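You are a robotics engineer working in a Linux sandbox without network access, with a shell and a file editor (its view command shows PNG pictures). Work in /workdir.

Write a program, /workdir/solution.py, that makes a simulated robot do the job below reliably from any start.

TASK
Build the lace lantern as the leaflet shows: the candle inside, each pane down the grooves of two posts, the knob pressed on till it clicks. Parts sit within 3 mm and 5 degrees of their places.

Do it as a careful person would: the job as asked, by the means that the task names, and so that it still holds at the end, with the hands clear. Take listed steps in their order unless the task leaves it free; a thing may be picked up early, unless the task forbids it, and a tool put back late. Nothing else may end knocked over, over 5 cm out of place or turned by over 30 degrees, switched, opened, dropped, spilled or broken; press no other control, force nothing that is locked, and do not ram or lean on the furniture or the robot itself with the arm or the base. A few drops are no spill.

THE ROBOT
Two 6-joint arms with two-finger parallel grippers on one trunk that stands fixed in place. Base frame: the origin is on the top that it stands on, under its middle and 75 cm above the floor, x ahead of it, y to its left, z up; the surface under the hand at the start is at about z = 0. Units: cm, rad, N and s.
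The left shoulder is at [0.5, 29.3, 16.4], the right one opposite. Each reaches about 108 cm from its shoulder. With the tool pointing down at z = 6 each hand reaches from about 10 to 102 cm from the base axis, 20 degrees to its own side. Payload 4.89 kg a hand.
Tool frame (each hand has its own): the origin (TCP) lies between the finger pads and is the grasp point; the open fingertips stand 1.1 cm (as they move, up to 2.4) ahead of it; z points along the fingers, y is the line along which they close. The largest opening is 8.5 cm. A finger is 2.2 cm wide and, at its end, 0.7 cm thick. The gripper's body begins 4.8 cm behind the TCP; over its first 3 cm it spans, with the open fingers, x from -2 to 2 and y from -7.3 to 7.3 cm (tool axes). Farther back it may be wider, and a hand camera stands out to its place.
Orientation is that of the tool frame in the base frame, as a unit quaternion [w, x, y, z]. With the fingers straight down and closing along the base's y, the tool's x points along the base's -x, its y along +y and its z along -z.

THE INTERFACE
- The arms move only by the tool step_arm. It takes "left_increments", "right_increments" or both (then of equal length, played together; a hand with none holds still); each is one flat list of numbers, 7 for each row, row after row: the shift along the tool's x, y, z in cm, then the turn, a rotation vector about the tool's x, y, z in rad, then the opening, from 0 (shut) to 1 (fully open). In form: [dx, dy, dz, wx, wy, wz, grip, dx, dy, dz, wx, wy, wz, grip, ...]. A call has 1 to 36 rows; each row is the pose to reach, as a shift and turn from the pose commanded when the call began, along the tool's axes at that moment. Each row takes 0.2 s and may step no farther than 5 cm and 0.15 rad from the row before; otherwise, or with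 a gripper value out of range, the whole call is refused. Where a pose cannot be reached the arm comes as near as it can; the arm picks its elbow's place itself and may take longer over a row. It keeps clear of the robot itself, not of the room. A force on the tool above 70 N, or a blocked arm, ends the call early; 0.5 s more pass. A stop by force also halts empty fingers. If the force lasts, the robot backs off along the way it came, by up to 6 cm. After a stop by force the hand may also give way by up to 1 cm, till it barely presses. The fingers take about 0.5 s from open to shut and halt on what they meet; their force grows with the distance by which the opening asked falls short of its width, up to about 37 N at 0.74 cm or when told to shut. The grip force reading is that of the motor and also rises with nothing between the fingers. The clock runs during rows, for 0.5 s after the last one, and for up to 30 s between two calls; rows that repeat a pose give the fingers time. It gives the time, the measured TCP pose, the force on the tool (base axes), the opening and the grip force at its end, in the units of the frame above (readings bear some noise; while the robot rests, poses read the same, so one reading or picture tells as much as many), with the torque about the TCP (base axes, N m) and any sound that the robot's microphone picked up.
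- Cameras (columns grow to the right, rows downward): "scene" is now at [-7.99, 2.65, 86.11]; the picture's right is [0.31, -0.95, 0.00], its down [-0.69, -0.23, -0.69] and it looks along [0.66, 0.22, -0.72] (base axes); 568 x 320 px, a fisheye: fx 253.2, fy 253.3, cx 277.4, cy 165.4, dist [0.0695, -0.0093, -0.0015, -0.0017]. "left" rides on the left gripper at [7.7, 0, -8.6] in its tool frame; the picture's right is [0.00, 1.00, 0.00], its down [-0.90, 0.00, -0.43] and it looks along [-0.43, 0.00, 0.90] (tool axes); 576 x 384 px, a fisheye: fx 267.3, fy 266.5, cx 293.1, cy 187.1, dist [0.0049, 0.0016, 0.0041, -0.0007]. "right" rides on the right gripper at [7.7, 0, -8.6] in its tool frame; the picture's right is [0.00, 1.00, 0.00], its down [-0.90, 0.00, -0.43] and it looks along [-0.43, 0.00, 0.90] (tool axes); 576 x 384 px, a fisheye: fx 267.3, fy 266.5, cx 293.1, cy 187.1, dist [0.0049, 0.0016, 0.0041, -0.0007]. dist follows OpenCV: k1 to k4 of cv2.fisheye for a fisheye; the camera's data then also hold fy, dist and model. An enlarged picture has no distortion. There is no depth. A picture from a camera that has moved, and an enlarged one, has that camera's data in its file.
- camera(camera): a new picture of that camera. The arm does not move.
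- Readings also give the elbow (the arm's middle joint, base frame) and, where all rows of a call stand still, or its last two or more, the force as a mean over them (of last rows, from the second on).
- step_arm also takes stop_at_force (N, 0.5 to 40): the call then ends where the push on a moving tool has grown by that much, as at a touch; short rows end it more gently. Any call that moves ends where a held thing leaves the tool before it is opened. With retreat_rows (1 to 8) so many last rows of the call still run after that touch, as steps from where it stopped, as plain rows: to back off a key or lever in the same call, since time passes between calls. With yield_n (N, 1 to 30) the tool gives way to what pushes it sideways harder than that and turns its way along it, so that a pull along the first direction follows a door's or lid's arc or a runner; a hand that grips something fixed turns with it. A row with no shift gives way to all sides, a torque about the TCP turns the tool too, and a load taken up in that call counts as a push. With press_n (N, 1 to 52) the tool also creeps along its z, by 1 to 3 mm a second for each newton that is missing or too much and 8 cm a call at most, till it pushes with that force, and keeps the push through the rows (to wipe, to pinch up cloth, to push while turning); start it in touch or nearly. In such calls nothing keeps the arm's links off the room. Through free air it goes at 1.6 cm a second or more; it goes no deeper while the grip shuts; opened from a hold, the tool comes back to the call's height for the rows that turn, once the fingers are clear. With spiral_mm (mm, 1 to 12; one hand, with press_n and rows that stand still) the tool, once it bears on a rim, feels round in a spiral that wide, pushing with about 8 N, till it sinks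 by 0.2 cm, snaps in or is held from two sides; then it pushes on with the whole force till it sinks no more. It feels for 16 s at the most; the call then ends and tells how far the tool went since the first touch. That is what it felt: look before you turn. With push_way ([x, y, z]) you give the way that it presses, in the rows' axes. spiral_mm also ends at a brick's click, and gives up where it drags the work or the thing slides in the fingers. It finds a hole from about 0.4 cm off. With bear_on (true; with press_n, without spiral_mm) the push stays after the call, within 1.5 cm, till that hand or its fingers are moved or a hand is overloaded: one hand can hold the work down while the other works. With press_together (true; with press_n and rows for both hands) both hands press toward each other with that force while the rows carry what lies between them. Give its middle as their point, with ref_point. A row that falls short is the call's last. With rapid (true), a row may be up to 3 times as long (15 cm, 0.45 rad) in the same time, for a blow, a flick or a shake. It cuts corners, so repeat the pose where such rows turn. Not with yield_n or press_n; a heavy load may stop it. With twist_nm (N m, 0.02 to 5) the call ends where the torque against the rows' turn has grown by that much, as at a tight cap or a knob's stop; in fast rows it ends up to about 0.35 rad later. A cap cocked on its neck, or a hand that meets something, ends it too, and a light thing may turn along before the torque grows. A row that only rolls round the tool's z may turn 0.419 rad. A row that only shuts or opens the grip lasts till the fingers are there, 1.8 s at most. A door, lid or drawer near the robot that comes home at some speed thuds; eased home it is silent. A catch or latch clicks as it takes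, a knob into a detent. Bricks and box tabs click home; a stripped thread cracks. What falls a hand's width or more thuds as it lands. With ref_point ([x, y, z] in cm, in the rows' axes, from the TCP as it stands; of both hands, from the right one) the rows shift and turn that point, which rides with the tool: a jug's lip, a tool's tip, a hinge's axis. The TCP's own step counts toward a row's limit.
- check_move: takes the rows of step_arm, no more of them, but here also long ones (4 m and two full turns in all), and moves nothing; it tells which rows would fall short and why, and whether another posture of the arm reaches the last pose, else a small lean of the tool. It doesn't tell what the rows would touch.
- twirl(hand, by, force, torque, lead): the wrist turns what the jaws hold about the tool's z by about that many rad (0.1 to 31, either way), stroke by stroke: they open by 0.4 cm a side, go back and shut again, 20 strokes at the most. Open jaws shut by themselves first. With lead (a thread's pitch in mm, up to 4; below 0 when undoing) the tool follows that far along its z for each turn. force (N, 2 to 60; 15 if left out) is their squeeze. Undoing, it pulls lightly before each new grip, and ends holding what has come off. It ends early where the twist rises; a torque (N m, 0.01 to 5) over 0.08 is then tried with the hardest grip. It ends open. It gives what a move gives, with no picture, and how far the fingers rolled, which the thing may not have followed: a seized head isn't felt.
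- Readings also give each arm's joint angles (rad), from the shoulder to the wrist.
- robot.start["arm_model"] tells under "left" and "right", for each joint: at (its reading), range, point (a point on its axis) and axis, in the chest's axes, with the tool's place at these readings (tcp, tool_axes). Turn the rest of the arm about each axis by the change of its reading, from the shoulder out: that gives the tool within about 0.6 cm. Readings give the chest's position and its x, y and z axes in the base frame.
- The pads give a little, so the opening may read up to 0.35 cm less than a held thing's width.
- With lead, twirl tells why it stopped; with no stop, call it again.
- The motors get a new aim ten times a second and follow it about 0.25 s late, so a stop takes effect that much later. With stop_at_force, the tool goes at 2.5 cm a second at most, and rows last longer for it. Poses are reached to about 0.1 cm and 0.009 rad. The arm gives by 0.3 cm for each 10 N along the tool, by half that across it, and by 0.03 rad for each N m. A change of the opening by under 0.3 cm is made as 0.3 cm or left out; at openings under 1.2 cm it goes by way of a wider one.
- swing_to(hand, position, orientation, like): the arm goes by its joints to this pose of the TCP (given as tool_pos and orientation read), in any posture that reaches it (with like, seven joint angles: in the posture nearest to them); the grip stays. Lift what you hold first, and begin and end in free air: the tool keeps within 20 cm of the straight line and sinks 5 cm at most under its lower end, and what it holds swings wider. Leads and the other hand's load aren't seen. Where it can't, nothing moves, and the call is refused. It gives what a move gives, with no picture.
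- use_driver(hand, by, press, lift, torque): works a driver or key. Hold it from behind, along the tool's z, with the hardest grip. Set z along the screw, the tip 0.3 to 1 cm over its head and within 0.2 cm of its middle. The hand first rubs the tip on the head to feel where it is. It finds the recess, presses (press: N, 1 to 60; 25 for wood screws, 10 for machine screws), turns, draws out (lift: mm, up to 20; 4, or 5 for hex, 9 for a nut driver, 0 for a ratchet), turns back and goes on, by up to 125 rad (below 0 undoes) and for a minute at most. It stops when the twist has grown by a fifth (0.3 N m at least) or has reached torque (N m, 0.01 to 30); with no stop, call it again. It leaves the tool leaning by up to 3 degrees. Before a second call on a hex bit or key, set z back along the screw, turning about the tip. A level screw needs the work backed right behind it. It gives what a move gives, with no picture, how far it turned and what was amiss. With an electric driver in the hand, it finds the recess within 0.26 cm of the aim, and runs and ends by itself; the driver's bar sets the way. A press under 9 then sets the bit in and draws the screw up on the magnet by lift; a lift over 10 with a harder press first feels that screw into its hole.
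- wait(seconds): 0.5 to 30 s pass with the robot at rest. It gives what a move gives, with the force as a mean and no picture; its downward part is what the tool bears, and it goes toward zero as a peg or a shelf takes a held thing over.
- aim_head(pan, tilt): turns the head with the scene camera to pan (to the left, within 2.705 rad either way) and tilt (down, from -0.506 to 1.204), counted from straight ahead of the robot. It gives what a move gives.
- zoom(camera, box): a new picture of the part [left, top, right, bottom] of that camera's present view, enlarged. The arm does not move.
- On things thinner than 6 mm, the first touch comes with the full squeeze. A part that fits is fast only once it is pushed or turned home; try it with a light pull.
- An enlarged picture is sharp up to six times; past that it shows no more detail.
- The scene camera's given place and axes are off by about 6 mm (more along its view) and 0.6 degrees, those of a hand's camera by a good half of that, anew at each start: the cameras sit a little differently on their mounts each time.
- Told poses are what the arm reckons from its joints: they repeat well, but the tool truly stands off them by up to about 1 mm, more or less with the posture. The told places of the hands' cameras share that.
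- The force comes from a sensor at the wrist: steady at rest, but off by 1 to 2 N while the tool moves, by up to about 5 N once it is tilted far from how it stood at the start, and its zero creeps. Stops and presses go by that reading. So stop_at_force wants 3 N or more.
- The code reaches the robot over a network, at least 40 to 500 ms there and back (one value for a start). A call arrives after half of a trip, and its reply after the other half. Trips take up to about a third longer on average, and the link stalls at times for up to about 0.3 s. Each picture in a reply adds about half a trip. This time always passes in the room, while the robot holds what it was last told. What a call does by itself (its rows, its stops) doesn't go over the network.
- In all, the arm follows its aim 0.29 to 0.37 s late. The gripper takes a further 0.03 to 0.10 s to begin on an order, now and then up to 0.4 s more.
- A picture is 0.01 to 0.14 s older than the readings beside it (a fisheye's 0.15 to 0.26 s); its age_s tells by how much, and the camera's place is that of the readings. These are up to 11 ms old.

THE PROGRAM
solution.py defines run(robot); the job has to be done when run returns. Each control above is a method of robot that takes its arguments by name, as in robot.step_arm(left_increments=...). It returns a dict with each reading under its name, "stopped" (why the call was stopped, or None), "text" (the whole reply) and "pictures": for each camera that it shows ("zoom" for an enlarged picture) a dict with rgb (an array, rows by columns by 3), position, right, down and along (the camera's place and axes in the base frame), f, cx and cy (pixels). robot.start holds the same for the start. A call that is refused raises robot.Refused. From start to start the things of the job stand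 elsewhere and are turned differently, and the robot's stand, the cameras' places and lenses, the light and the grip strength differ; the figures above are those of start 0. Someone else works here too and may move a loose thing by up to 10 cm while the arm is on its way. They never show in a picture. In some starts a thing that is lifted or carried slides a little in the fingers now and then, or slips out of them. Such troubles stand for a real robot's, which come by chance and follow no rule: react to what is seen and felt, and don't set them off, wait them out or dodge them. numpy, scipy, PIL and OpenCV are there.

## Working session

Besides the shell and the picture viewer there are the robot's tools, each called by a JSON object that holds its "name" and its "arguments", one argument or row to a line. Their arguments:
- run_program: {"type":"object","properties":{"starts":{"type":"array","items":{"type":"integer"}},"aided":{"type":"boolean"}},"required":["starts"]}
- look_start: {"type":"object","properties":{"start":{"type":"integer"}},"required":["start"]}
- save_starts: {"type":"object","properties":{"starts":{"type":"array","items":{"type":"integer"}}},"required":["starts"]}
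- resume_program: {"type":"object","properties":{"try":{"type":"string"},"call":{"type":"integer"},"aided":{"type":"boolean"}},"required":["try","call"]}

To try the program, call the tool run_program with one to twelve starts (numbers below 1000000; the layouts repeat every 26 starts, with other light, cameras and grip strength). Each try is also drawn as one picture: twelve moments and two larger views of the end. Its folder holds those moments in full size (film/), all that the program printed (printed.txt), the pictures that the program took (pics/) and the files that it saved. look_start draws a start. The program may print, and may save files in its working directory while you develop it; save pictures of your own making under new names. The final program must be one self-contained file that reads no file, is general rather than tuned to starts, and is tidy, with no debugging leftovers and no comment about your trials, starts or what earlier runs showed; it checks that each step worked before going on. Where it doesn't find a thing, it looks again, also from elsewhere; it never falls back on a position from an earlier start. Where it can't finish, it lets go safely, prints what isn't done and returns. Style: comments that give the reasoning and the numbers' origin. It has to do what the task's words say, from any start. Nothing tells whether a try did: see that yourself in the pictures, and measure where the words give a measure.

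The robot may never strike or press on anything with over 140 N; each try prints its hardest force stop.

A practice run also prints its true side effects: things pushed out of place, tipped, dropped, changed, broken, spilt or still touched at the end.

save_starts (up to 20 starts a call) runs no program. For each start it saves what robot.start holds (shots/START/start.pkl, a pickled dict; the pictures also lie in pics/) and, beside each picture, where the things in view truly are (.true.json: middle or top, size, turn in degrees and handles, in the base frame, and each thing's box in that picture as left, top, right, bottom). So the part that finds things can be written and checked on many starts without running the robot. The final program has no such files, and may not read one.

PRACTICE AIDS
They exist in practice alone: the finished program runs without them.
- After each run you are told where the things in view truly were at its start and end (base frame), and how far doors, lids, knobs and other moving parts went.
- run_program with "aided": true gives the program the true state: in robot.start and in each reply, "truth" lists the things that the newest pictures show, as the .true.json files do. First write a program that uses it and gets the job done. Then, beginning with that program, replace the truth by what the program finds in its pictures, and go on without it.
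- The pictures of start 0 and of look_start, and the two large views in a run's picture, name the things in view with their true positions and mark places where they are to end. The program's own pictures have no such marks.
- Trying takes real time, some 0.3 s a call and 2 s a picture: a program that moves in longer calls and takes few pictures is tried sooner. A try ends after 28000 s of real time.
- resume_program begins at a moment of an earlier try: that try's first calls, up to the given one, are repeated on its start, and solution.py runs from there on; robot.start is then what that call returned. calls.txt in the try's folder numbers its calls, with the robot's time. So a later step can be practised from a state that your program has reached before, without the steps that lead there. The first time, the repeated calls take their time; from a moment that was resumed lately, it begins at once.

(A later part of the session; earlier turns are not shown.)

```bash
cd /workdir/dev; rm -f drop.txt resume.txt; ls; wc -l p*.py; cat build.sh; cat p0_head.py p1_geom.py p2_view.py
```

```text
L.sh
base.py
build.sh
cal0.pkl
col1.py
corners.pkl
e1.py
e2.py
e3.py
e4.py
ed.py
fing_fit.pkl
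last_build.py
lib.py
meas1.py
meas2.py
meas3.py
meas4.py
meas5.py
meas6.py
mont.py
old1
old2
old3
old4
p0_head.py
p1_geom.py
p2_view.py
p3_parts.py
p4_reach.py
p5_find.py
p6_arm.py
p7_room.py
p8_job.py
p8_plan.py
p9_debug.py
panes.pkl
rp.py
slides.py
st.py
t_25.py
t_col.py
t_f0.py
t_f1.py
t_f2.py
t_kin.py
t_off.py
t_pane0.py
t_pane1.py
t_pane2.py
t_plan.py
t_pn.py
t_rp.py
t_seed.py
t_self.py
t_sk.py
t_way.py
t_x.py
truth.py
util.py
x_fing.py
x_jam.py
x_plug.py
x_r.py
     1 p0_head.py
    67 p1_geom.py
   274 p2_view.py
   257 p3_parts.py
   233 p4_reach.py
   425 p5_find.py
   230 p6_arm.py
   292 p7_room.py
   336 p8_job.py
   242 p8_plan.py
   134 p9_debug.py
  2491 total
#!/bin/bash
cd /workdir/dev
cat p0_head.py p1_geom.py p2_view.py p3_parts.py p4_reach.py p5_find.py p6_arm.py p7_room.py p8_plan.py p8_job.py > /workdir/solution.py
if [ "$1" != final ]; then cat p9_debug.py >> /workdir/solution.py; fi
python3 -c "import ast;ast.parse(open('/workdir/solution.py').read())"; wc -l /workdir/solution.py
"""Builds the lace lantern."""
import contextlib
import copy
import itertools

import cv2
import numpy as np
from numpy.linalg import inv as inverse
from scipy.spatial.transform import Rotation

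# --------------------------------------------------------------------------
# Poses: 4 x 4 matrices, in cm
# --------------------------------------------------------------------------

UP = np.array([0.0, 0.0, 1.0])
QUARTER = np.pi / 2


def pose(position=(0, 0, 0), turn=(0, 0, 0)):
    """The pose at a position, turned by a rotation vector."""
    T = np.eye(4)
    angle = np.linalg.norm(turn)
    if angle > 0:
        T[:3, :3] = cv2.Rodrigues(np.asarray(turn, float))[0]
    T[:3, 3] = position
    return T


def level(x, y, z, yaw=0.0):
    return pose((x, y, z), (0, 0, yaw))


def carry(T, points):
    return np.asarray(points, float) @ T[:3, :3].T + T[:3, 3]


def shifted(T, shift):
    result = T.copy()
    result[:3, 3] += shift
    return result


def turn_of(T):
    return Rotation.from_matrix(T[:3, :3]).as_rotvec()


def yaw_of(T):
    return np.arctan2(T[1, 0], T[0, 0])


def tilt_of(T):
    return np.arccos(np.clip(T[2, 2], -1, 1))


def wrap(angle, period=2 * np.pi):
    return (angle + period / 2) % period - period / 2


def unit(vectors):
    vectors = np.asarray(vectors, float)
    return vectors / np.maximum(np.linalg.norm(vectors, axis=-1, keepdims=True), 1e-12)


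def fingers_down(position, yaw, lean=0.0):
    """Tool pose with the fingers down; its camera is on the side opposite to the heading `yaw`.

    A positive lean turns the fingers, about their closing line, toward the camera's side."""
    return level(*position, yaw) @ pose(turn=(0, np.pi + lean, 0))


# --------------------------------------------------------------------------
# Pictures
# --------------------------------------------------------------------------

class View:
    """A picture with its camera. `told` is the camera's pose as the robot gives it."""

    def __init__(self, picture, mount=np.eye(4)):
        self.rgb = np.asarray(picture["rgb"])
        self.told = np.eye(4)
        axes = np.column_stack([picture["right"], picture["down"], picture["along"]])
        left, _, right = np.linalg.svd(axes)
        self.told[:3, :3], self.told[:3, 3] = left @ right, picture["position"]
        self.focal = np.array([picture["f"], picture.get("fy", picture["f"])], float)
        self.centre = np.array([picture["cx"], picture["cy"]], float)
        self.fisheye = np.asarray(picture["dist"]) if picture.get("model") == "fisheye" else None
        self.size = np.array(self.rgb.shape[1::-1])
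        self.smooth = cv2.GaussianBlur(self.rgb.astype(np.float32), (0, 0), 0.8)
        self.screens, self.table = [], None
        self.remount(mount)

    def remount(self, mount):
        self.camera = self.told @ mount
        self.eye = self.camera[:3, 3]

    def project(self, points):
        local = (np.asarray(points, float) - self.eye) @ self.camera[:3, :3]
        if self.fisheye is None:
            scale = 1 / np.maximum(local[..., 2], 1e-3)
        else:
            radius = np.maximum(np.hypot(local[..., 0], local[..., 1]), 1e-9)
            angle = np.minimum(np.arctan2(radius, local[..., 2]), 1.45)
            scale = self.bent(angle) / radius
        return local[..., :2] * scale[..., None] * self.focal + self.centre

    def bent(self, angle):
        k, square = self.fisheye, angle * angle
        return angle * (1 + square * (k[0] + square * (k[1] + square * (k[2] + square * k[3]))))

    def rays(self, pixels):
        flat = (np.asarray(pixels, float) - self.centre) / self.focal
        if self.fisheye is not None:
            radius = np.maximum(np.linalg.norm(flat, axis=-1), 1e-9)
            angles = np.linspace(0, 1.45, 300)
            flat = flat * (np.tan(np.interp(radius, self.bent(angles), angles)) / radius)[..., None]
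        return unit(np.concatenate([flat, np.ones_like(flat[..., :1])], -1) @ self.camera[:3, :3].T)

    def on_plane(self, pixels, height):
        rays = self.rays(pixels)
        return self.eye + rays * ((height - self.eye[2]) / np.minimum(rays[..., 2], -1e-3))[..., None]

    def holds(self, pixels, border=2):
        return np.all((pixels >= border) & (pixels <= self.size - 1 - border), axis=-1)

    def pixels_per_cm(self, point):
        return self.focal[0] / np.linalg.norm(point - self.eye)

    def shows(self, points, screens=(), grow=0.03):
        """Which points lie in the picture with neither the robot nor one of `screens` before them."""
        shown = self.holds(self.project(points), 3)
        if self.fisheye is not None:
            shown &= unit(points - self.eye) @ self.camera[:3, 2] > 0.55      # the lens's circle ends at 1 rad
        for screen in [*self.screens, *screens]:
            shown[shown] = ~screen.hides(points[shown], self.eye, grow)
        return shown

    def tints(self):
        """Log ratios of red and of blue to green, and the log of green. They are counted from the
        table top's ratios, which cancels the camera's cast."""
        red, green, blue = np.moveaxis(np.log(self.smooth + 4), 2, 0)
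        return red - green - self.table[0], blue - green - self.table[1], green

    def colour(self, name):
        """Where the picture has a colour class."""
        warm, cold, green = self.tints()
        return {"wood": (np.abs(warm) < 0.1) & (np.abs(cold) < 0.12) & (green > np.log(35)),
                "pale": (warm < -0.11) & (warm > -0.38) & (cold > -0.05) & (green > np.log(95)),
                "mint": (warm < -0.37) & (green > np.log(50)) & (cold < 0.32),
                "gold": (cold < -0.22) & (warm < 0.25) & (green > np.log(35)),
                "red": (warm + cold > 0.12) & (warm > -0.08) & (green > np.log(30))}[name]


def sample(image, pixels):
    """Bilinear samples of an image at an array of pixels of any shape."""
    flat = np.asarray(pixels, np.float32).reshape(-1, 2)
    padded = np.zeros((-(-max(len(flat), 1) // 1024) * 1024, 2), np.float32)
    padded[:len(flat)] = flat
    values = cv2.remap(image, padded.reshape(-1, 1024, 2), None, cv2.INTER_LINEAR,
                       borderMode=cv2.BORDER_REPLICATE)
    return values.reshape((-1,) + image.shape[2:])[:len(flat)].reshape(pixels.shape[:-1] + image.shape[2:])


# --------------------------------------------------------------------------
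# Shapes: the edges a part shows and the solids that hide things behind them
# --------------------------------------------------------------------------

class Solid:
    """A convex solid, normals . x <= offsets."""

    def __init__(self, normals, offsets):
        self.normals, self.offsets = np.asarray(normals, float), np.asarray(offsets, float)

    @staticmethod
    def box(low, high):
        return Solid(np.vstack([np.eye(3), -np.eye(3)]), np.r_[high, -np.asarray(low, float)])

    @staticmethod
    def taper(sides, radius0, z0, radius1, z1):
        """A frustum about z; the radii reach to the middles of its sides."""
        angles = 2 * np.pi * np.arange(sides) / sides
        slope = (radius1 - radius0) / (z1 - z0)
        normals = np.c_[np.cos(angles), np.sin(angles), np.full(sides, -slope)] / np.hypot(1, slope)
        offsets = np.full(sides, (radius0 - slope * z0) / np.hypot(1, slope))
        return Solid(np.vstack([normals, UP, -UP]), np.r_[offsets, z1, -z0])

    def moved(self, T):
        normals = self.normals @ T[:3, :3].T
        return Solid(normals, self.offsets + normals @ T[:3, 3])

    def hides(self, points, eye, grow=0.0):
        """Whether the lines from the points to the eye pass through the solid."""
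        room = self.offsets + grow - points @ self.normals.T
        rate = (eye - points) @ self.normals.T
        when = room / np.where(np.abs(rate) < 1e-9, 1e-9, rate)
        enter = np.where(rate < 0, when, 0).max(-1)
        leave = np.where(rate >= 0, when, 1).min(-1)
        return np.maximum(enter, 0) < np.minimum(leave, 1)


class Balls:
    """Spheres that hide things, for the robot's own links."""

    def __init__(self, middles, radii):
        self.middles, self.radii = middles, radii

    def hides(self, points, eye, grow=0.0):
        sight, middles = points - eye, self.middles - eye
        length = np.linalg.norm(sight, axis=1, keepdims=True)
        along = np.clip(sight / length @ middles.T, 0, None)
        nearest = np.minimum(along, length)
        gap = np.sum(middles ** 2, 1) - along ** 2 + (along - nearest) ** 2
        return np.any(gap < (self.radii + grow) ** 2, axis=1)


class Shape:
    def __init__(self):
        self.points, self.tangents = np.zeros((0, 3)), np.zeros((0, 3))
        self.barrels, self.solids = [], []

    def line(self, start, end, step):
        """An edge, sampled away from its ends, where other edges disturb the picture."""
        start, end = np.asarray(start, float), np.asarray(end, float)
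        count = max(2, int(round(np.linalg.norm(end - start) / step)))
        share = (np.arange(count) + 1) / (count + 1)
        self.add(start + share[:, None] * (end - start), np.tile(unit(end - start), (count, 1)))

    def loop(self, corners, step):
        for start, end in zip(corners, np.roll(corners, -1, axis=0)):
            self.line(start, end, step)

    def ring(self, radius, z, count, x=0.0, y=0.0):
        angles = 2 * np.pi * np.arange(count) / count
        cos, sin = np.cos(angles), np.sin(angles)
        self.add(np.c_[x + radius * cos, y + radius * sin, np.full(count, z)], np.c_[-sin, cos, 0 * cos])

    def barrel(self, radius0, z0, radius1, z1, count):
        """A round wall about z: its outline depends on where it is seen from."""
        self.barrels.append((radius0, z0, radius1, z1, count))
        self.solids.append(Solid.taper(20, radius0 * 0.985, z0, radius1 * 0.985, z1))

    def add(self, points, tangents):
        self.points = np.vstack([self.points, points])
        self.tangents = np.vstack([self.tangents, tangents])

    def edges(self, eye):
        """Edge points and directions that the shape itself leaves in view of an eye in its frame."""
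        points, tangents = [self.points], [self.tangents]
        for radius0, z0, radius1, z1, count in self.barrels:
            at_eye = radius0 + (radius1 - radius0) * (eye[2] - z0) / (z1 - z0)
            distance = np.hypot(eye[0], eye[1])
            if abs(at_eye) < distance:
                share = (np.arange(count) + 1) / (count + 1)
                for side in (-1, 1):
                    angle = np.arctan2(eye[1], eye[0]) + side * np.arccos(at_eye / distance)
                    way = np.array([np.cos(angle), np.sin(angle), 0])
                    start, end = radius0 * way + z0 * UP, radius1 * way + z1 * UP
                    points.append(start + share[:, None] * (end - start))
                    tangents.append(np.tile(unit(end - start), (count, 1)))
        points, tangents = np.vstack(points), np.vstack(tangents)
        hidden = np.zeros(len(points), bool)
        for solid in self.solids:
            hidden |= solid.hides(points, eye, -0.01)
        return points[~hidden], tangents[~hidden]


def square(half, z, x=0.0, y=0.0):
    return np.array([[x + half, y + half, z], [x - half, y + half, z],
                     [x - half, y - half, z], [x + half, y - half, z]])


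# --------------------------------------------------------------------------
# Fitting a shape's edges to pictures
# --------------------------------------------------------------------------

def outline(view, shape, T, screens):
    """A shape's edge points in view, their pixels, the edges' directions there, and the share in view."""
    points, tangents = shape.edges(carry(inverse(T), view.eye))
    world = carry(T, points)
    pixels = view.project(world)
    along = view.project(carry(T, points + 0.01 * tangents)) - pixels
    shown = view.shows(world, screens)
    # Edges seen nearly end on have no direction in the picture.
    keep = shown & (np.linalg.norm(along, axis=1) > 0.001 * view.pixels_per_cm(T[:3, 3]))
    return points[keep], pixels[keep], unit(along[keep]), shown.mean()


class Match:
    """For each edge point of a shape in view, the picture's edges across it within `reach` px."""

    def __init__(self, view, shape, T, reach, screens=()):
        self.view = view
        self.points, self.pixels, along, self.share = outline(view, shape, T, screens)
        self.normals = np.c_[-along[:, 1], along[:, 0]]
        steps = np.arange(-np.ceil(reach) - 2, np.ceil(reach) + 2.1, 1.0)
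        across = self.pixels[:, None] + steps[:, None] * self.normals[:, None]
        profile = sum(sample(view.smooth, across + slide * along[:, None]) for slide in (-1.5, 0, 1.5)) / 3
        slope = np.linalg.norm(profile[:, 2:] - profile[:, :-2], axis=2) / 2
        before, middle, after = slope[:, :-2], slope[:, 1:-1], slope[:, 2:]
        peak = (middle >= before) & (middle > after) & (middle > FAINTEST_EDGE)
        self.offsets = steps[2:-2] + 0.5 * (before - after) / np.minimum(before - 2 * middle + after, -1e-6) * peak
        self.strength = np.where(peak, middle / (middle + CLEAR_EDGE), 0)

    def shift(self, T):
        """How far, across the edges, the points have moved in the picture at another pose."""
        return np.sum((self.view.project(carry(T, self.points)) - self.pixels) * self.normals, axis=1)

    def misfit(self, T, spread):
        """Distance to each point's likeliest edge, and the weight that this pairing deserves."""
        gaps = self.shift(T)[:, None] - self.offsets
        likely = self.strength / (1 + (gaps / spread) ** 2) ** 2
        best = np.arange(len(gaps)), likely.argmax(axis=1)
        return gaps[best], likely[best]


FAINTEST_EDGE = 2.0     # grey levels per px; grain and wood pattern mostly stay below this
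CLEAR_EDGE = 6.0        # an edge this steep gets half of the full weight


def settle(matches, place, start, slack, spread, rounds=6):
    """Gauss-Newton on the numbers x, with a prior of width `slack` about 0.

    place(x) gives the shape's pose for every match. Returns x and its covariance."""
    x, slack = np.array(start, float), np.asarray(slack, float)
    free = np.flatnonzero(slack > 0)
    for _ in range(rounds):
        poses = place(x)
        pairs = [m.misfit(T, spread) for m, T in zip(matches, poses)]
        gaps, weights = (np.concatenate(column) for column in zip(*pairs))
        here = np.concatenate([m.shift(T) for m, T in zip(matches, poses)])
        columns = []
        for index in free:
            nudged = x.copy()
            nudged[index] += 1e-4
            columns.append((np.concatenate([m.shift(T) for m, T in zip(matches, place(nudged))]) - here) / 1e-4)
        J = np.column_stack(columns)
        weights = weights / spread ** 2
        information = J.T @ (J * weights[:, None]) + np.diag(slack[free] ** -2.0)
        x[free] -= np.linalg.solve(information, J.T @ (weights * gaps) + x[free] / slack[free] ** 2)
    place(x)
    doubt = np.zeros(len(x))
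    doubt[free] = np.sqrt(np.diag(np.linalg.inv(information)))
    return x, doubt
```

```bash
cd /workdir/dev; cat p3_parts.py p4_reach.py
```

```text
# --------------------------------------------------------------------------
# The kit. Sizes are in cm, measured in enlarged pictures of the parts. Each
# part's frame has its origin in the middle of its underside, with z up.
# --------------------------------------------------------------------------

PITCH = 5.2             # sockets, panes and frame holes lie this far from the lantern's axis
BASE_TOP = 2.2
POST_TOP = 14.2         # over the table, with the post in its socket


def circle(radius, z, count=12):
    angles = 2 * np.pi * (np.arange(count) + 0.5) / count
    return np.c_[radius * np.cos(angles), radius * np.sin(angles), np.full(count, z)]


def base_shape():
    shape = Shape()
    shape.loop(square(7.5, BASE_TOP), 0.5)
    for x, y, _ in square(PITCH, 0):
        shape.loop(square(0.615, BASE_TOP - 0.11, x, y), 0.4)       # throat, under the chamfer
    shape.solids.append(Solid.box([-7.5, -7.5, 0], [7.5, 7.5, BASE_TOP - 0.12]))
    return shape


def cup_shape():
    shape = Shape()
    shape.ring(2.4, 1.7, 48)
    shape.ring(2.1, 1.7, 16)
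    shape.ring(2.4, 0.0, 24)
    shape.barrel(2.4, 0.0, 2.4, 1.7, 3)
    return shape


def candle_shape():
    shape = Shape()
    shape.ring(1.9, 4.4, 40)
    shape.ring(1.9, 0.0, 24)
    shape.barrel(1.9, 0.0, 1.9, 4.4, 8)
    shape.barrel(0.45, 5.1, 0.08, 6.4, 3)                           # the flame
    return shape


def post_shape():
    """The grooves face +x and +y: 0.4 wide, 0.5 deep, flaring to 0.77 at the top."""
    shape = Shape()
    half, mouth, floor, foot, top = 0.9, 0.385, 0.4, 1.5, 13.5
    outline = [(-half, -half), (half, -half), (half, -mouth), (floor, -mouth), (floor, mouth), (half, mouth),
               (half, half), (mouth, half), (mouth, floor), (-mouth, floor), (-mouth, half), (-half, half)]
    shape.loop(np.array([(x, y, top) for x, y in outline]), 0.2)
    shape.loop(square(half, foot), 0.4)
    for corner in square(half, foot):
        shape.line(corner, corner + (top - foot) * UP, 1.0)
    for side in (-0.2, 0.2):
        shape.line((half, side, foot), (half, side, top - 0.7), 1.5)
        shape.line((side, half, foot), (side, half, top - 0.7), 1.5)
    shape.solids += [Solid.box([-half, -half, foot], [half, half, top]), Solid.taper(8, 0.37, top, 0.25, 14.6)]
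    return shape


def pane_shape():
    shape = Shape()
    half, thick, top, bevel = 4.75, 0.15, 11.95, 0.35
    for y in (-thick, thick):
        shape.line((bevel - half, y, top), (half - bevel, y, top), 0.45)
        for x in (-half, half):
            shape.line((x, y, bevel), (x, y, top - bevel), 1.0)
    for side in (-1, 1):
        for x, z in ((half - bevel, top), (half, top - bevel), (half, bevel)):
            shape.line((side * x, -thick, z), (side * x, thick, z), 0.1)
    shape.solids += [Solid.box([-half, -thick, bevel], [half, thick, top - bevel]),
                     Solid.box([bevel - half, -thick, 0], [half - bevel, thick, top])]
    return shape


def frame_shape():
    shape = Shape()
    shape.loop(square(6.5, 1.2), 0.6)
    shape.loop(square(3.9, 1.2), 0.6)
    shape.loop(square(6.5, 0.0), 1.5)
    for quarter in range(4):
        turned = level(0, 0, 0, quarter * QUARTER)
        shape.ring(0.62, 1.2, 6, *carry(turned, (PITCH, PITCH, 0))[:2])
        shape.solids.append(Solid.box([3.9, -6.5, 0], [6.5, 6.5, 1.2]).moved(turned))
    return shape


def roof_shape():
    """A plug 0.9 tall under the eaves fits the frame's window; the collar carries the knob's pin."""
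    shape = Shape()
    shape.loop(square(6.0, 1.3), 0.5)
    shape.loop(square(6.0, 0.9), 1.5)
    shape.loop(square(3.82, 0.9), 1.0)
    shape.loop(square(3.62, 0.0), 1.0)
    for eave, ridge in zip(square(6.0, 1.3), square(1.6, 4.1)):
        shape.line(eave, ridge, 1.2)
    shape.ring(1.3, 6.0, 20)
    shape.barrel(1.3, 4.1, 1.3, 6.0, 3)
    shape.barrel(0.3, 6.0, 0.3, 6.8, 2)
    shape.solids += [Solid.taper(4, 3.62, 0.0, 3.82, 0.9), Solid.taper(4, 6.0, 0.9, 6.0, 1.3),
                     Solid.taper(4, 6.0, 1.3, 1.6, 4.1)]
    return shape


def knob_shape():
    shape = Shape()
    shape.ring(1.38, 2.6, 36)
    shape.ring(1.38, 1.4, 36)
    shape.ring(0.8, 0.0, 12)
    shape.barrel(1.38, 1.4, 1.38, 2.6, 4)
    shape.barrel(1.38, 2.6, 0.53, 3.13, 2)
    shape.barrel(0.8, 0.0, 0.8, 1.4, 3)
    return shape


def board_shape():
    shape = Shape()
    shape.loop(square(6.0, 2.2), 1.0)
    for x, y, _ in square(3.0, 0):
        shape.loop(square(0.615, 2.09, x, y), 0.4)
    shape.solids.append(Solid.box([-6, -6, 0], [6, 6, 2.08]))
    return shape


RACK_SLOTS = (-6.75, -2.25, 2.25, 6.75)


def rack_shape():
    shape = Shape()
    shape.loop(square(1, 3.0) * (4, 9, 1), 1.0)
    for y, side in itertools.product(RACK_SLOTS, (-0.2, 0.2)):
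        shape.line((-4, y + side, 3), (4, y + side, 3), 1.6)
    shape.solids.append(Solid.box([-4, -9, 0], [4, 9, 3]))
    return shape


def pads_shape():
    """The finger pads as the hand's camera sees them at the full opening, in the tool frame."""
    shape = Shape()
    half, rubber, tip, root = 4.26, 0.16, 1.04, -2.71
    for side in (-1, 1):
        shape.line((1.097, side * (half + rubber), tip - 0.5), (1.097, side * (half + rubber), root), 0.15)
        shape.line((-1.097, side * half, tip - 0.5), (-1.097, side * half, root), 0.15)
        shape.line((-0.7, side * half, tip), (0.7, side * half, tip), 0.1)
        shape.line((1.097, side * (half + rubber), root), (1.097, side * (half + 0.67), root), 0.06)
        shape.line((-1.097, side * half, root), (-1.097, side * (half + 0.25), root), 0.06)
    return shape


LEAFLET_FACE = pose((0, -9.8, 0.5), (np.radians(60), 0, 0))         # an A3 sheet leaning back on a stand


def leaflet_shape():
    shape = Shape()
    shape.loop(carry(LEAFLET_FACE, [(-21, 0, 0), (21, 0, 0), (21, 30, 0), (-21, 30, 0)]), 1.2)
    shape.solids.append(Solid.box([-21, 0, -0.3], [21, 30, 0]).moved(LEAFLET_FACE))
    return shape


def block(low, high, T=np.eye(4)):
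    """A box for clearance checks: its middle's pose and its half sizes."""
    low, high = np.asarray(low, float), np.asarray(high, float)
    return T @ pose((low + high) / 2), (high - low) / 2


def column(half, z0, z1):
    return block((-half, -half, z0), (half, half, z1))


class Kind:
    """What is known of one kind of thing.

    colour: its colour class; period: the yaw after which it looks the same (0 if round);
    skin: points on it that show that colour; halo: points just off it, which don't;
    blocks: boxes around it; holds: the kind and the poses of the parts that stand in it."""

    def __init__(self, name, shape, colour, period, skin, halo, blocks, holds=(None, ())):
        self.name, self.shape, self.colour, self.period = name, shape, colour, period
        self.skin, self.halo = np.reshape(skin, (-1, 3)), np.reshape(halo, (-1, 3))
        self.blocks, self.holds = blocks, holds
        # Points at most 2.5 cm apart that fill its boxes.
        self.points = np.vstack([carry(T, list(itertools.product(*(np.linspace(-h, h, 2 + int(h / 1.25)) for h in half))))
                                 for T, half in blocks])
        self.height = self.points[:, 2].max()


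class Piece:
    """One thing on the table. While it stands in a `holder` (the board, the rack or the lantern's base),
    `place` is its proper pose in that holder's frame."""

    def __init__(self, kind, T):
        self.kind, self.T = kind, T
        self.holder = self.place = None
        self.astray = False         # it has left the fingers or its place, and T no longer holds

    def seat(self, holder, place):
        self.holder, self.place, self.T = holder, place, holder.T @ place

    def built_in(self):
        return self.holder is not None and self.holder.kind is BASE

    def stands(self):
        """Whether it stands upright on the table, rather than lying as it fell."""
        return tilt_of(self.T) < 0.06 and self.T[2, 3] < 0.7

    def lies_at(self, T):
        """Whether it is within the job's 3 mm and 5 degrees of a pose; a round part may be turned about its axis."""
        off = inverse(T) @ self.T
        turn = np.linalg.norm(turn_of(off)) if self.kind.period else tilt_of(off)
        return np.linalg.norm(self.middle() - carry(T, self.kind.height / 2 * UP)) < 0.3 and turn < np.radians(5)

    def middle(self):
        return carry(self.T, self.kind.height / 2 * UP)

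    def solids(self):
        return [solid.moved(self.T) for solid in self.kind.shape.solids]

    def blocks(self):
        return [(self.T @ T, half) for T, half in self.kind.blocks]

    def points(self):
        return carry(self.T, self.kind.points)


BASE = Kind("base", base_shape(), "pale", QUARTER,
            np.vstack([circle(4.0, 2.2, 8), square(6.7, 2.2), circle(6.7, 2.2, 12)]),
            np.vstack([circle(11.5, 2.2), square(9, 2.2)]), [column(7.5, 0, 2.2)])
CUP = Kind("cup", cup_shape(), "gold", 0, np.vstack([circle(2.1, 1.7), circle(1, 1, 4)]), circle(3.9, 1.0),
           [column(2.4, 0, 1.7)])
CANDLE = Kind("candle", candle_shape(), "pale", 0, np.vstack([circle(1.4, 4.4, 8), circle(1.2, 2, 6)]),
              circle(3.8, 2.5), [column(1.9, 0, 4.4), column(0.5, 4.4, 6.4)])
POST = Kind("post", post_shape(), "mint", QUARTER, [(0, 0, z) for z in (4, 6.5, 9, 11.5)], [],
            [column(0.9, 1.5, 13.5), column(0.6, 0, 14.65)])
PANE = Kind("pane", pane_shape(), "red", np.pi,
            [(x, 0, z) for x in (-4.2, 0, 4.2) for z in (10.6, 11.5)] + [(-4.2, 0, 6), (4.2, 0, 6)], [],
            [block((-4.75, -0.15, 0), (4.75, 0.15, 11.95))])
FRAME = Kind("frame", frame_shape(), "mint", QUARTER,
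             [carry(level(0, 0, 0, k * QUARTER), [(5.2, y, 1.2) for y in (-3.6, -1.2, 1.2, 3.6)]) for k in range(4)],
             np.vstack([circle(2.5, 1.2, 6), circle(10, 1.2, 8)]),
             [block((3.9, -6.5, 0), (6.5, 6.5, 1.2), level(0, 0, 0, k * QUARTER)) for k in range(4)])
ROOF = Kind("roof", roof_shape(), "pale", QUARTER,
            np.vstack([circle(3.0, 3.0, 6), circle(5.2, 1.7, 8), square(5.2, 1.7)]),
            np.vstack([circle(9.5, 1.3), square(7.2, 1.3)]),
            [column(6.0, 0, 2.0), column(4.9, 0, 3.0), column(3.3, 0, 3.6), column(2.4, 0, 4.1),
             column(1.3, 0, 6.0), column(0.3, 0, 7.0)])
KNOB = Kind("knob", knob_shape(), "gold", 0, np.vstack([circle(1.0, 2.2, 8), circle(0.4, 2.8, 3)]), circle(2.8, 1.8),
            [column(0.8, 0, 1.4), column(1.4, 1.4, 3.13)])
BOARD = Kind("post board", board_shape(), "mint", QUARTER, [], [(0, 0, 7), *circle(7.5, 7, 8)],
             [column(6, 0, 2.2)], (POST, [level(x, y, 0.7) for x, y, _ in square(3, 0)]))
RACK = Kind("pane rack", rack_shape(), "red", np.pi, [], square(1, 11.5) * (6.5, 8, 1),
            [block((-4, -9, 0), (4, 9, 3))], (PANE, [level(0, y, 0.6) for y in RACK_SLOTS]))
PADS = Kind("finger pads", pads_shape(), None, 0, [], [], [block((-1.1, -5, -2.7), (1.1, 5, 1.1))])
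LEAFLET = Kind("leaflet", leaflet_shape(), "pale", 2 * np.pi,
               carry(LEAFLET_FACE, [(x, y, 0) for x in (-19, -9, 0, 9, 19) for y in (2, 10, 26)]),
               [(x, -13, 0) for x in (-18, -9, 0, 9, 18)] + [(-24, -8, 0), (24, -8, 0)],
               [block((-21, 0, -4), (21, 30, 0), LEAFLET_FACE), block((-21, 2, 0), (21, 10, 22))])


# --------------------------------------------------------------------------
# Reach and clearance. The controller doesn't keep the arms off the room, so
# every move is first tried on this model. Lengths follow the robot's arm_model.
# --------------------------------------------------------------------------

UPPER_ARM, FOREARM, WRIST, HAND = 42.5, 39.2, 10.0, 24.2
SHOULDER_IN, ELBOW_IN, WRIST_IN = 13.8, 0.7, 13.4       # sideways offsets, toward the trunk
SHOULDER_SWEEP = 21.8                                   # the shoulder's cap circles this far out
# The joints' ranges less a reserve, and short of the stretched elbow and the folded wrist.
JOINT_LOW = np.array([-2.9, -1.0, 0.3, -1.1, 0.35, -2.95])
JOINT_HIGH = np.array([2.9, 1.9, 2.8, 4.7, 2.79, 2.95])
LEVERS = np.array([25, 20, 15, 8, 8, 4])                # checks per rad of each joint: one every 2 to 3 cm
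LINK_RADII = np.array([6.0, 5.5, 6.0, 4.3, 4.3, 4.3, 4.3])
LINK_SPHERES = (4, 8, 4, 9, 4, 3, 5)
FULL_OPENING = 8.52
LINK_MARGIN = 1.2       # covers the links' estimated thickness and a first sighting's error
SELF_MARGIN = 3.2       # as much as check_move wants between the open hand and its own arm
TRAVEL_MARGIN = 2.0     # the hand lags its aim at speed and cuts corners by about 1 cm


def fingertip(width):
    """How far the tips stand ahead of the TCP: they swing on links 5.7 cm long."""
    return 2.4 - 5.7 * (1 - np.sqrt(1 - (width / 11.4 - 0.1) ** 2))


def hand_spheres(*widths):
    """Rows of x, y, z, radius in the tool frame: the camera, then pads and finger links at these openings."""
    spheres = [(7.7, 0, -10.0, 2.8), (4.5, 0, -12.0, 2.8)]
    for width, side in itertools.product(widths, (-1, 1)):
        tip, half = fingertip(width), width / 2
        spheres += [(x, side * (half + radius), tip - back, radius)
                    for x in (-0.65, 0.65) for back, radius in ((0.45, 0.45), (1.7, 0.5), (3.0, 0.65))]
        spheres += [(0, side * (half + 1.6), tip - 5.2, 1.7), (0, side * (4.2 + 0.15 * width), -7.0, 2.1)]
    return np.array(spheres)


class Boxes:
    """Obstacles: boxes, each with a pose, half sizes and a rounding radius."""

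    def __init__(self, blocks):
        self.axes = np.hstack([b[0][:3, :3] for b in blocks]).astype(np.float32)
        self.middles = np.concatenate([b[0][:3, 3] @ b[0][:3, :3] for b in blocks]).astype(np.float32)
        self.halves = np.concatenate([b[1] for b in blocks]).astype(np.float32)
        self.roundings = np.array([b[2] if len(b) > 2 else 0 for b in blocks], np.float32)

    def distances(self, points):
        outside = np.abs(points.reshape(-1, 3).astype(np.float32) @ self.axes - self.middles) - self.halves
        outside = np.maximum(outside, 0) ** 2
        distances = np.sqrt(outside[:, 0::3] + outside[:, 1::3] + outside[:, 2::3]) - self.roundings
        return distances.reshape(points.shape[:-1] + (-1,))


def rod(start, end, radius):
    along = unit(end - start)
    across = unit(np.cross(along, np.eye(3)[np.abs(along).argmin()]))
    T = pose((start + end) / 2)
    T[:3, :3] = np.column_stack([across, np.cross(along, across), along])
    return T, np.array([0, 0, np.linalg.norm(end - start) / 2]), radius


def between(T0, T1, count):
    """Poses on the straight way from one pose to another, both included."""
    turn, shift = turn_of(inverse(T0) @ T1), T1[:3, 3] - T0[:3, 3]
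    return np.array([shifted(T0 @ pose(turn=share * turn), share * shift) for share in np.linspace(0, 1, count)])


class Linkage:
    """One arm's six joints, in the posture that it starts in: elbow up, hand below the wrist."""

    def __init__(self, side, root):
        self.side, self.root = side, np.asarray(root, float)
        self.foot = rod(self.root * (1, 1, 0), self.root + UP, 7.0)

    def plane(self, heading):
        cos, sin = np.cos(heading), np.sin(heading)
        return np.stack([cos, sin, 0 * cos], -1), self.side * np.stack([-sin, cos, 0 * cos], -1)

    def joints(self, poses):
        """Joint rows for tool poses, or None if one is out of reach."""
        poses = np.reshape(poses, (-1, 4, 4))
        x, z = poses[:, :3, 0], poses[:, :3, 2]
        wrist = poses[:, :3, 3] - HAND * z - self.root
        radius = np.hypot(wrist[:, 0], wrist[:, 1])
        if radius.min() < WRIST_IN:
            return None
        heading = np.arctan2(wrist[:, 1], wrist[:, 0]) - self.side * np.arcsin(WRIST_IN / radius)
        ahead, inward = self.plane(heading)
        link = unit(self.side * np.cross(z, inward))
        out, up = np.sum((wrist - WRIST * link) * ahead, 1), wrist[:, 2] - WRIST * link[:, 2]
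        elbow = np.arccos(np.clip((out ** 2 + up ** 2 - UPPER_ARM ** 2 - FOREARM ** 2) / (2 * UPPER_ARM * FOREARM), -1, 1))
        lean = np.arctan2(out, up) - np.arctan2(FOREARM * np.sin(elbow), UPPER_ARM + FOREARM * np.cos(elbow))
        dip = np.arctan2(-link[:, 2], np.sum(link * ahead, 1))
        roll = self.side * np.arctan2(np.sum(np.cross(x, link) * z, 1), -np.sum(link * x, 1))
        q = np.column_stack([wrap(self.side * heading), lean, elbow, lean + elbow - dip,
                             np.arccos(np.clip(np.sum(z * inward, 1), -1, 1)), roll])
        return q if self.sound(q) and np.abs(np.diff(q, axis=0)).max(initial=0) < 1.5 else None

    @staticmethod
    def sound(q):
        """Whether joint rows keep within their ranges and the wrist well ahead of the shoulder's axis:
        over that axis, the controller may flip the arm into another posture."""
        _, lean, elbow, pitch = np.reshape(q, (-1, 6)).T[:4]
        ahead = UPPER_ARM * np.sin(lean) + FOREARM * np.sin(lean + elbow) + WRIST * np.cos(lean + elbow - pitch)
        return np.all((q >= JOINT_LOW) & (q <= JOINT_HIGH)) and ahead.min() > 10

    def chain(self, q):
        """Tool poses for joint rows, and the two ends of each link."""
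        turn, lean, elbow, pitch, swivel, roll = np.reshape(q, (-1, 6)).T[:, :, None]
        ahead, inward = self.plane(self.side * turn[:, 0])
        knee = self.root + UPPER_ARM * (np.sin(lean) * ahead + np.cos(lean) * UP)
        cuff = knee + FOREARM * (np.sin(lean + elbow) * ahead + np.cos(lean + elbow) * UP)
        dip = lean + elbow - pitch
        link = np.cos(dip) * ahead - np.sin(dip) * UP
        z = np.cos(swivel) * inward - np.sin(swivel) * (np.sin(dip) * ahead + np.cos(dip) * UP)
        x = -np.cos(roll) * link - self.side * np.sin(roll) * np.cross(z, link)
        wrist = cuff + WRIST_IN * inward + WRIST * link
        poses = np.tile(np.eye(4), (len(z), 1, 1))
        poses[:, :3] = np.stack([x, np.cross(z, x), z, wrist + HAND * z], -1)
        cap = (SHOULDER_SWEEP - LINK_RADII[0]) * inward
        links = [(self.root + 0 * cap, self.root + cap), (self.root + SHOULDER_IN * inward, knee + SHOULDER_IN * inward),
                 (knee + cap, knee), (knee + ELBOW_IN * inward, cuff + ELBOW_IN * inward),
                 (cuff - inward, cuff + WRIST_IN * inward), (wrist - (WRIST + 2.5) * link, wrist),
                 (wrist - 3 * z, wrist + (HAND - 10) * z)]
        return poses, np.array(links)

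    def spheres(self, q, hand):
        """Middles (for each joint row) and radii of the spheres that fill the links and `hand`."""
        poses, links = self.chain(q)
        middles = [start[:, None] + np.linspace(0, 1, count)[:, None] * (end - start)[:, None]
                   for (start, end), count in zip(links, LINK_SPHERES)]
        middles.append(hand[:, :3] @ poses[:, :3, :3].transpose(0, 2, 1) + poses[:, None, :3, 3])
        return np.concatenate(middles, 1), np.r_[np.repeat(LINK_RADII, LINK_SPHERES), hand[:, 3]]

    def blocks(self, q):
        """The arm as an obstacle."""
        (T,), links = self.chain(q)
        return ([rod(start[0], end[0], radius) for (start, end), radius in zip(links, LINK_RADII)] +
                [block((-2, -7.3, -8), (2, 7.3, 2.4), T), block((0, -2.8, -14), (10.5, 2.8, -7), T)])


class Clearance:
    """How an arm fits among obstacles, with its hand opened to `widths` and the points `load` in it."""

    def __init__(self, linkage, blocks, widths, margin, load=np.zeros((0, 3))):
        self.linkage, self.boxes, self.foot = linkage, Boxes(blocks), Boxes([linkage.foot])
        real = np.vstack([hand_spheres(*widths), np.c_[load, np.zeros(len(load))]])
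        # The controller reckons with wide open fingers, so their spheres follow; they only count against the arm.
        self.hand = np.vstack([real, hand_spheres(FULL_OPENING)[2:]])
        self.bulky = sum(LINK_SPHERES) + 2                          # links and camera, before the fingers
        self.wanted = np.r_[np.full(self.bulky, max(LINK_MARGIN, margin - 0.5)), np.full(len(real) - 2, margin),
                            np.full(len(self.hand) - len(real), -99)]

    def spare(self, q):
        """For each joint row, the room beyond the margin between each sphere and each obstacle."""
        middles, radii = self.linkage.spheres(q, self.hand)
        room = self.boxes.distances(middles) - (radii + self.wanted)[:, None]
        # From the last link on, the arm can also meet its own foot, shoulder and upper arm.
        inner, outer = sum(LINK_SPHERES[:2]), sum(LINK_SPHERES[:-1])
        own = np.linalg.norm(middles[:, outer:, None] - middles[:, None, :inner], axis=3) - radii[:inner]
        own = np.concatenate([own, self.foot.distances(middles[:, outer:])], 2).min(2) - radii[outer:] - SELF_MARGIN
        return np.dstack([room, np.pad(own, ((0, 0), (outer, 0)), constant_values=99)])

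    def rating(self, poses):
        """What it costs to work at these poses, and their joint rows: tight spots and joints near their ends count."""
        q = self.linkage.joints(poses)
        if q is None:
            return np.inf, None
        spare = self.spare(q).min(axis=(0, 2))
        room = spare[:self.bulky].min()
        if spare[self.bulky:].min() < 0 or room < -0.6:
            return np.inf, None
        strain = np.maximum(0.3 - np.minimum(q - JOINT_LOW, JOINT_HIGH - q).min(0), 0).sum()
        return max(2 - room, 0) ** 2 + 6 * strain, q

    def passes(self, rows):
        """Whether joint rows keep the margins, or at least come no closer to anything than the first row."""
        spare = self.spare(rows)
        return np.all(spare >= np.minimum(spare[0], 0) - 0.1)

    def route(self, start, goal, detours=400):
        """Legs of joint rows from one posture to another, or None.

        Where either end is closer to a thing than the margin, the way may be just as close to it."""
        allowed = np.minimum(self.spare(np.array([start, goal])).min(0), 0) - 0.1

        def clear(leg):
            return (leg is not None and bool(self.linkage.sound(leg[len(leg) > 1:])) and
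                    all(np.all(self.spare(rows) >= allowed) for rows in (leg[::5], leg)))

        def swing(q0, q1):
            return np.linspace(q0, q1, 2 + int(np.abs(q1 - q0) @ LEVERS))

        def rise(q, height):
            (T,), _ = self.linkage.chain(q)
            climb = height - T[2, 3]
            return q[None] if climb < 0.5 else self.linkage.joints(between(T, shifted(T, climb * UP), 2 + int(climb / 2)))

        def branch(tree, via):
            """Joins a posture to a tree, which lists a rise and the stops from there to each of its postures."""
            for first, stops in sorted(tree, key=lambda node: np.abs(node[1][-1] - via) @ LEVERS)[:3]:
                if clear(swing(stops[-1], via)):
                    tree.append((first, [*stops, via]))
                    return tree[-1]
            return None

        def taut(stops):
            """Legs through as few of the stops as will do."""
            far = next((n for n in range(len(stops) - 1, 1, -1) if clear(swing(stops[0], stops[n]))), 1)
            return [swing(stops[0], stops[far])] + (taut(stops[far:]) if far < len(stops) - 1 else [])

        out, back = [], []
        for height in (0, 14, 20, 26, 31, 36, 42, 48):
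            first, last = rise(start, height), rise(goal, height)
            if clear(first) and clear(last) and clear(swing(first[-1], last[-1])):
                return [first, swing(first[-1], last[-1]), last[::-1]]
            for tree, leg in ((out, first), (back, last)):
                if clear(leg) and not (tree and len(leg) == 1):
                    tree.append((leg, [leg[-1]]))
        # Else trees grow from both ends, by stops ever farther off the direct way, till they meet.
        chance = np.random.default_rng(0)
        for attempt in range(detours if out and back else 0):
            first, last = (tree[chance.integers(len(tree))][1][-1] for tree in (out, back))
            wide = min(attempt / 40, 1)
            turn, lean, elbow, roll = chance.uniform((-wide, -0.6, -0.5, -wide), (wide, 0.3, 0.5, wide))
            via = first + chance.uniform(-0.2, 1.2, 6) * (last - first) + (turn, lean, elbow, lean + elbow, 0, roll)
            via = np.clip(via, JOINT_LOW, JOINT_HIGH)
            if 20 < self.linkage.chain(via)[0][0, 2, 3] < 55 and clear(via[None]):
                there, onward = branch(out, via), branch(back, via)
                if there and onward:
                    return [there[0], *taut(there[1] + onward[1][-2::-1]), onward[0][::-1]]
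        return None
```

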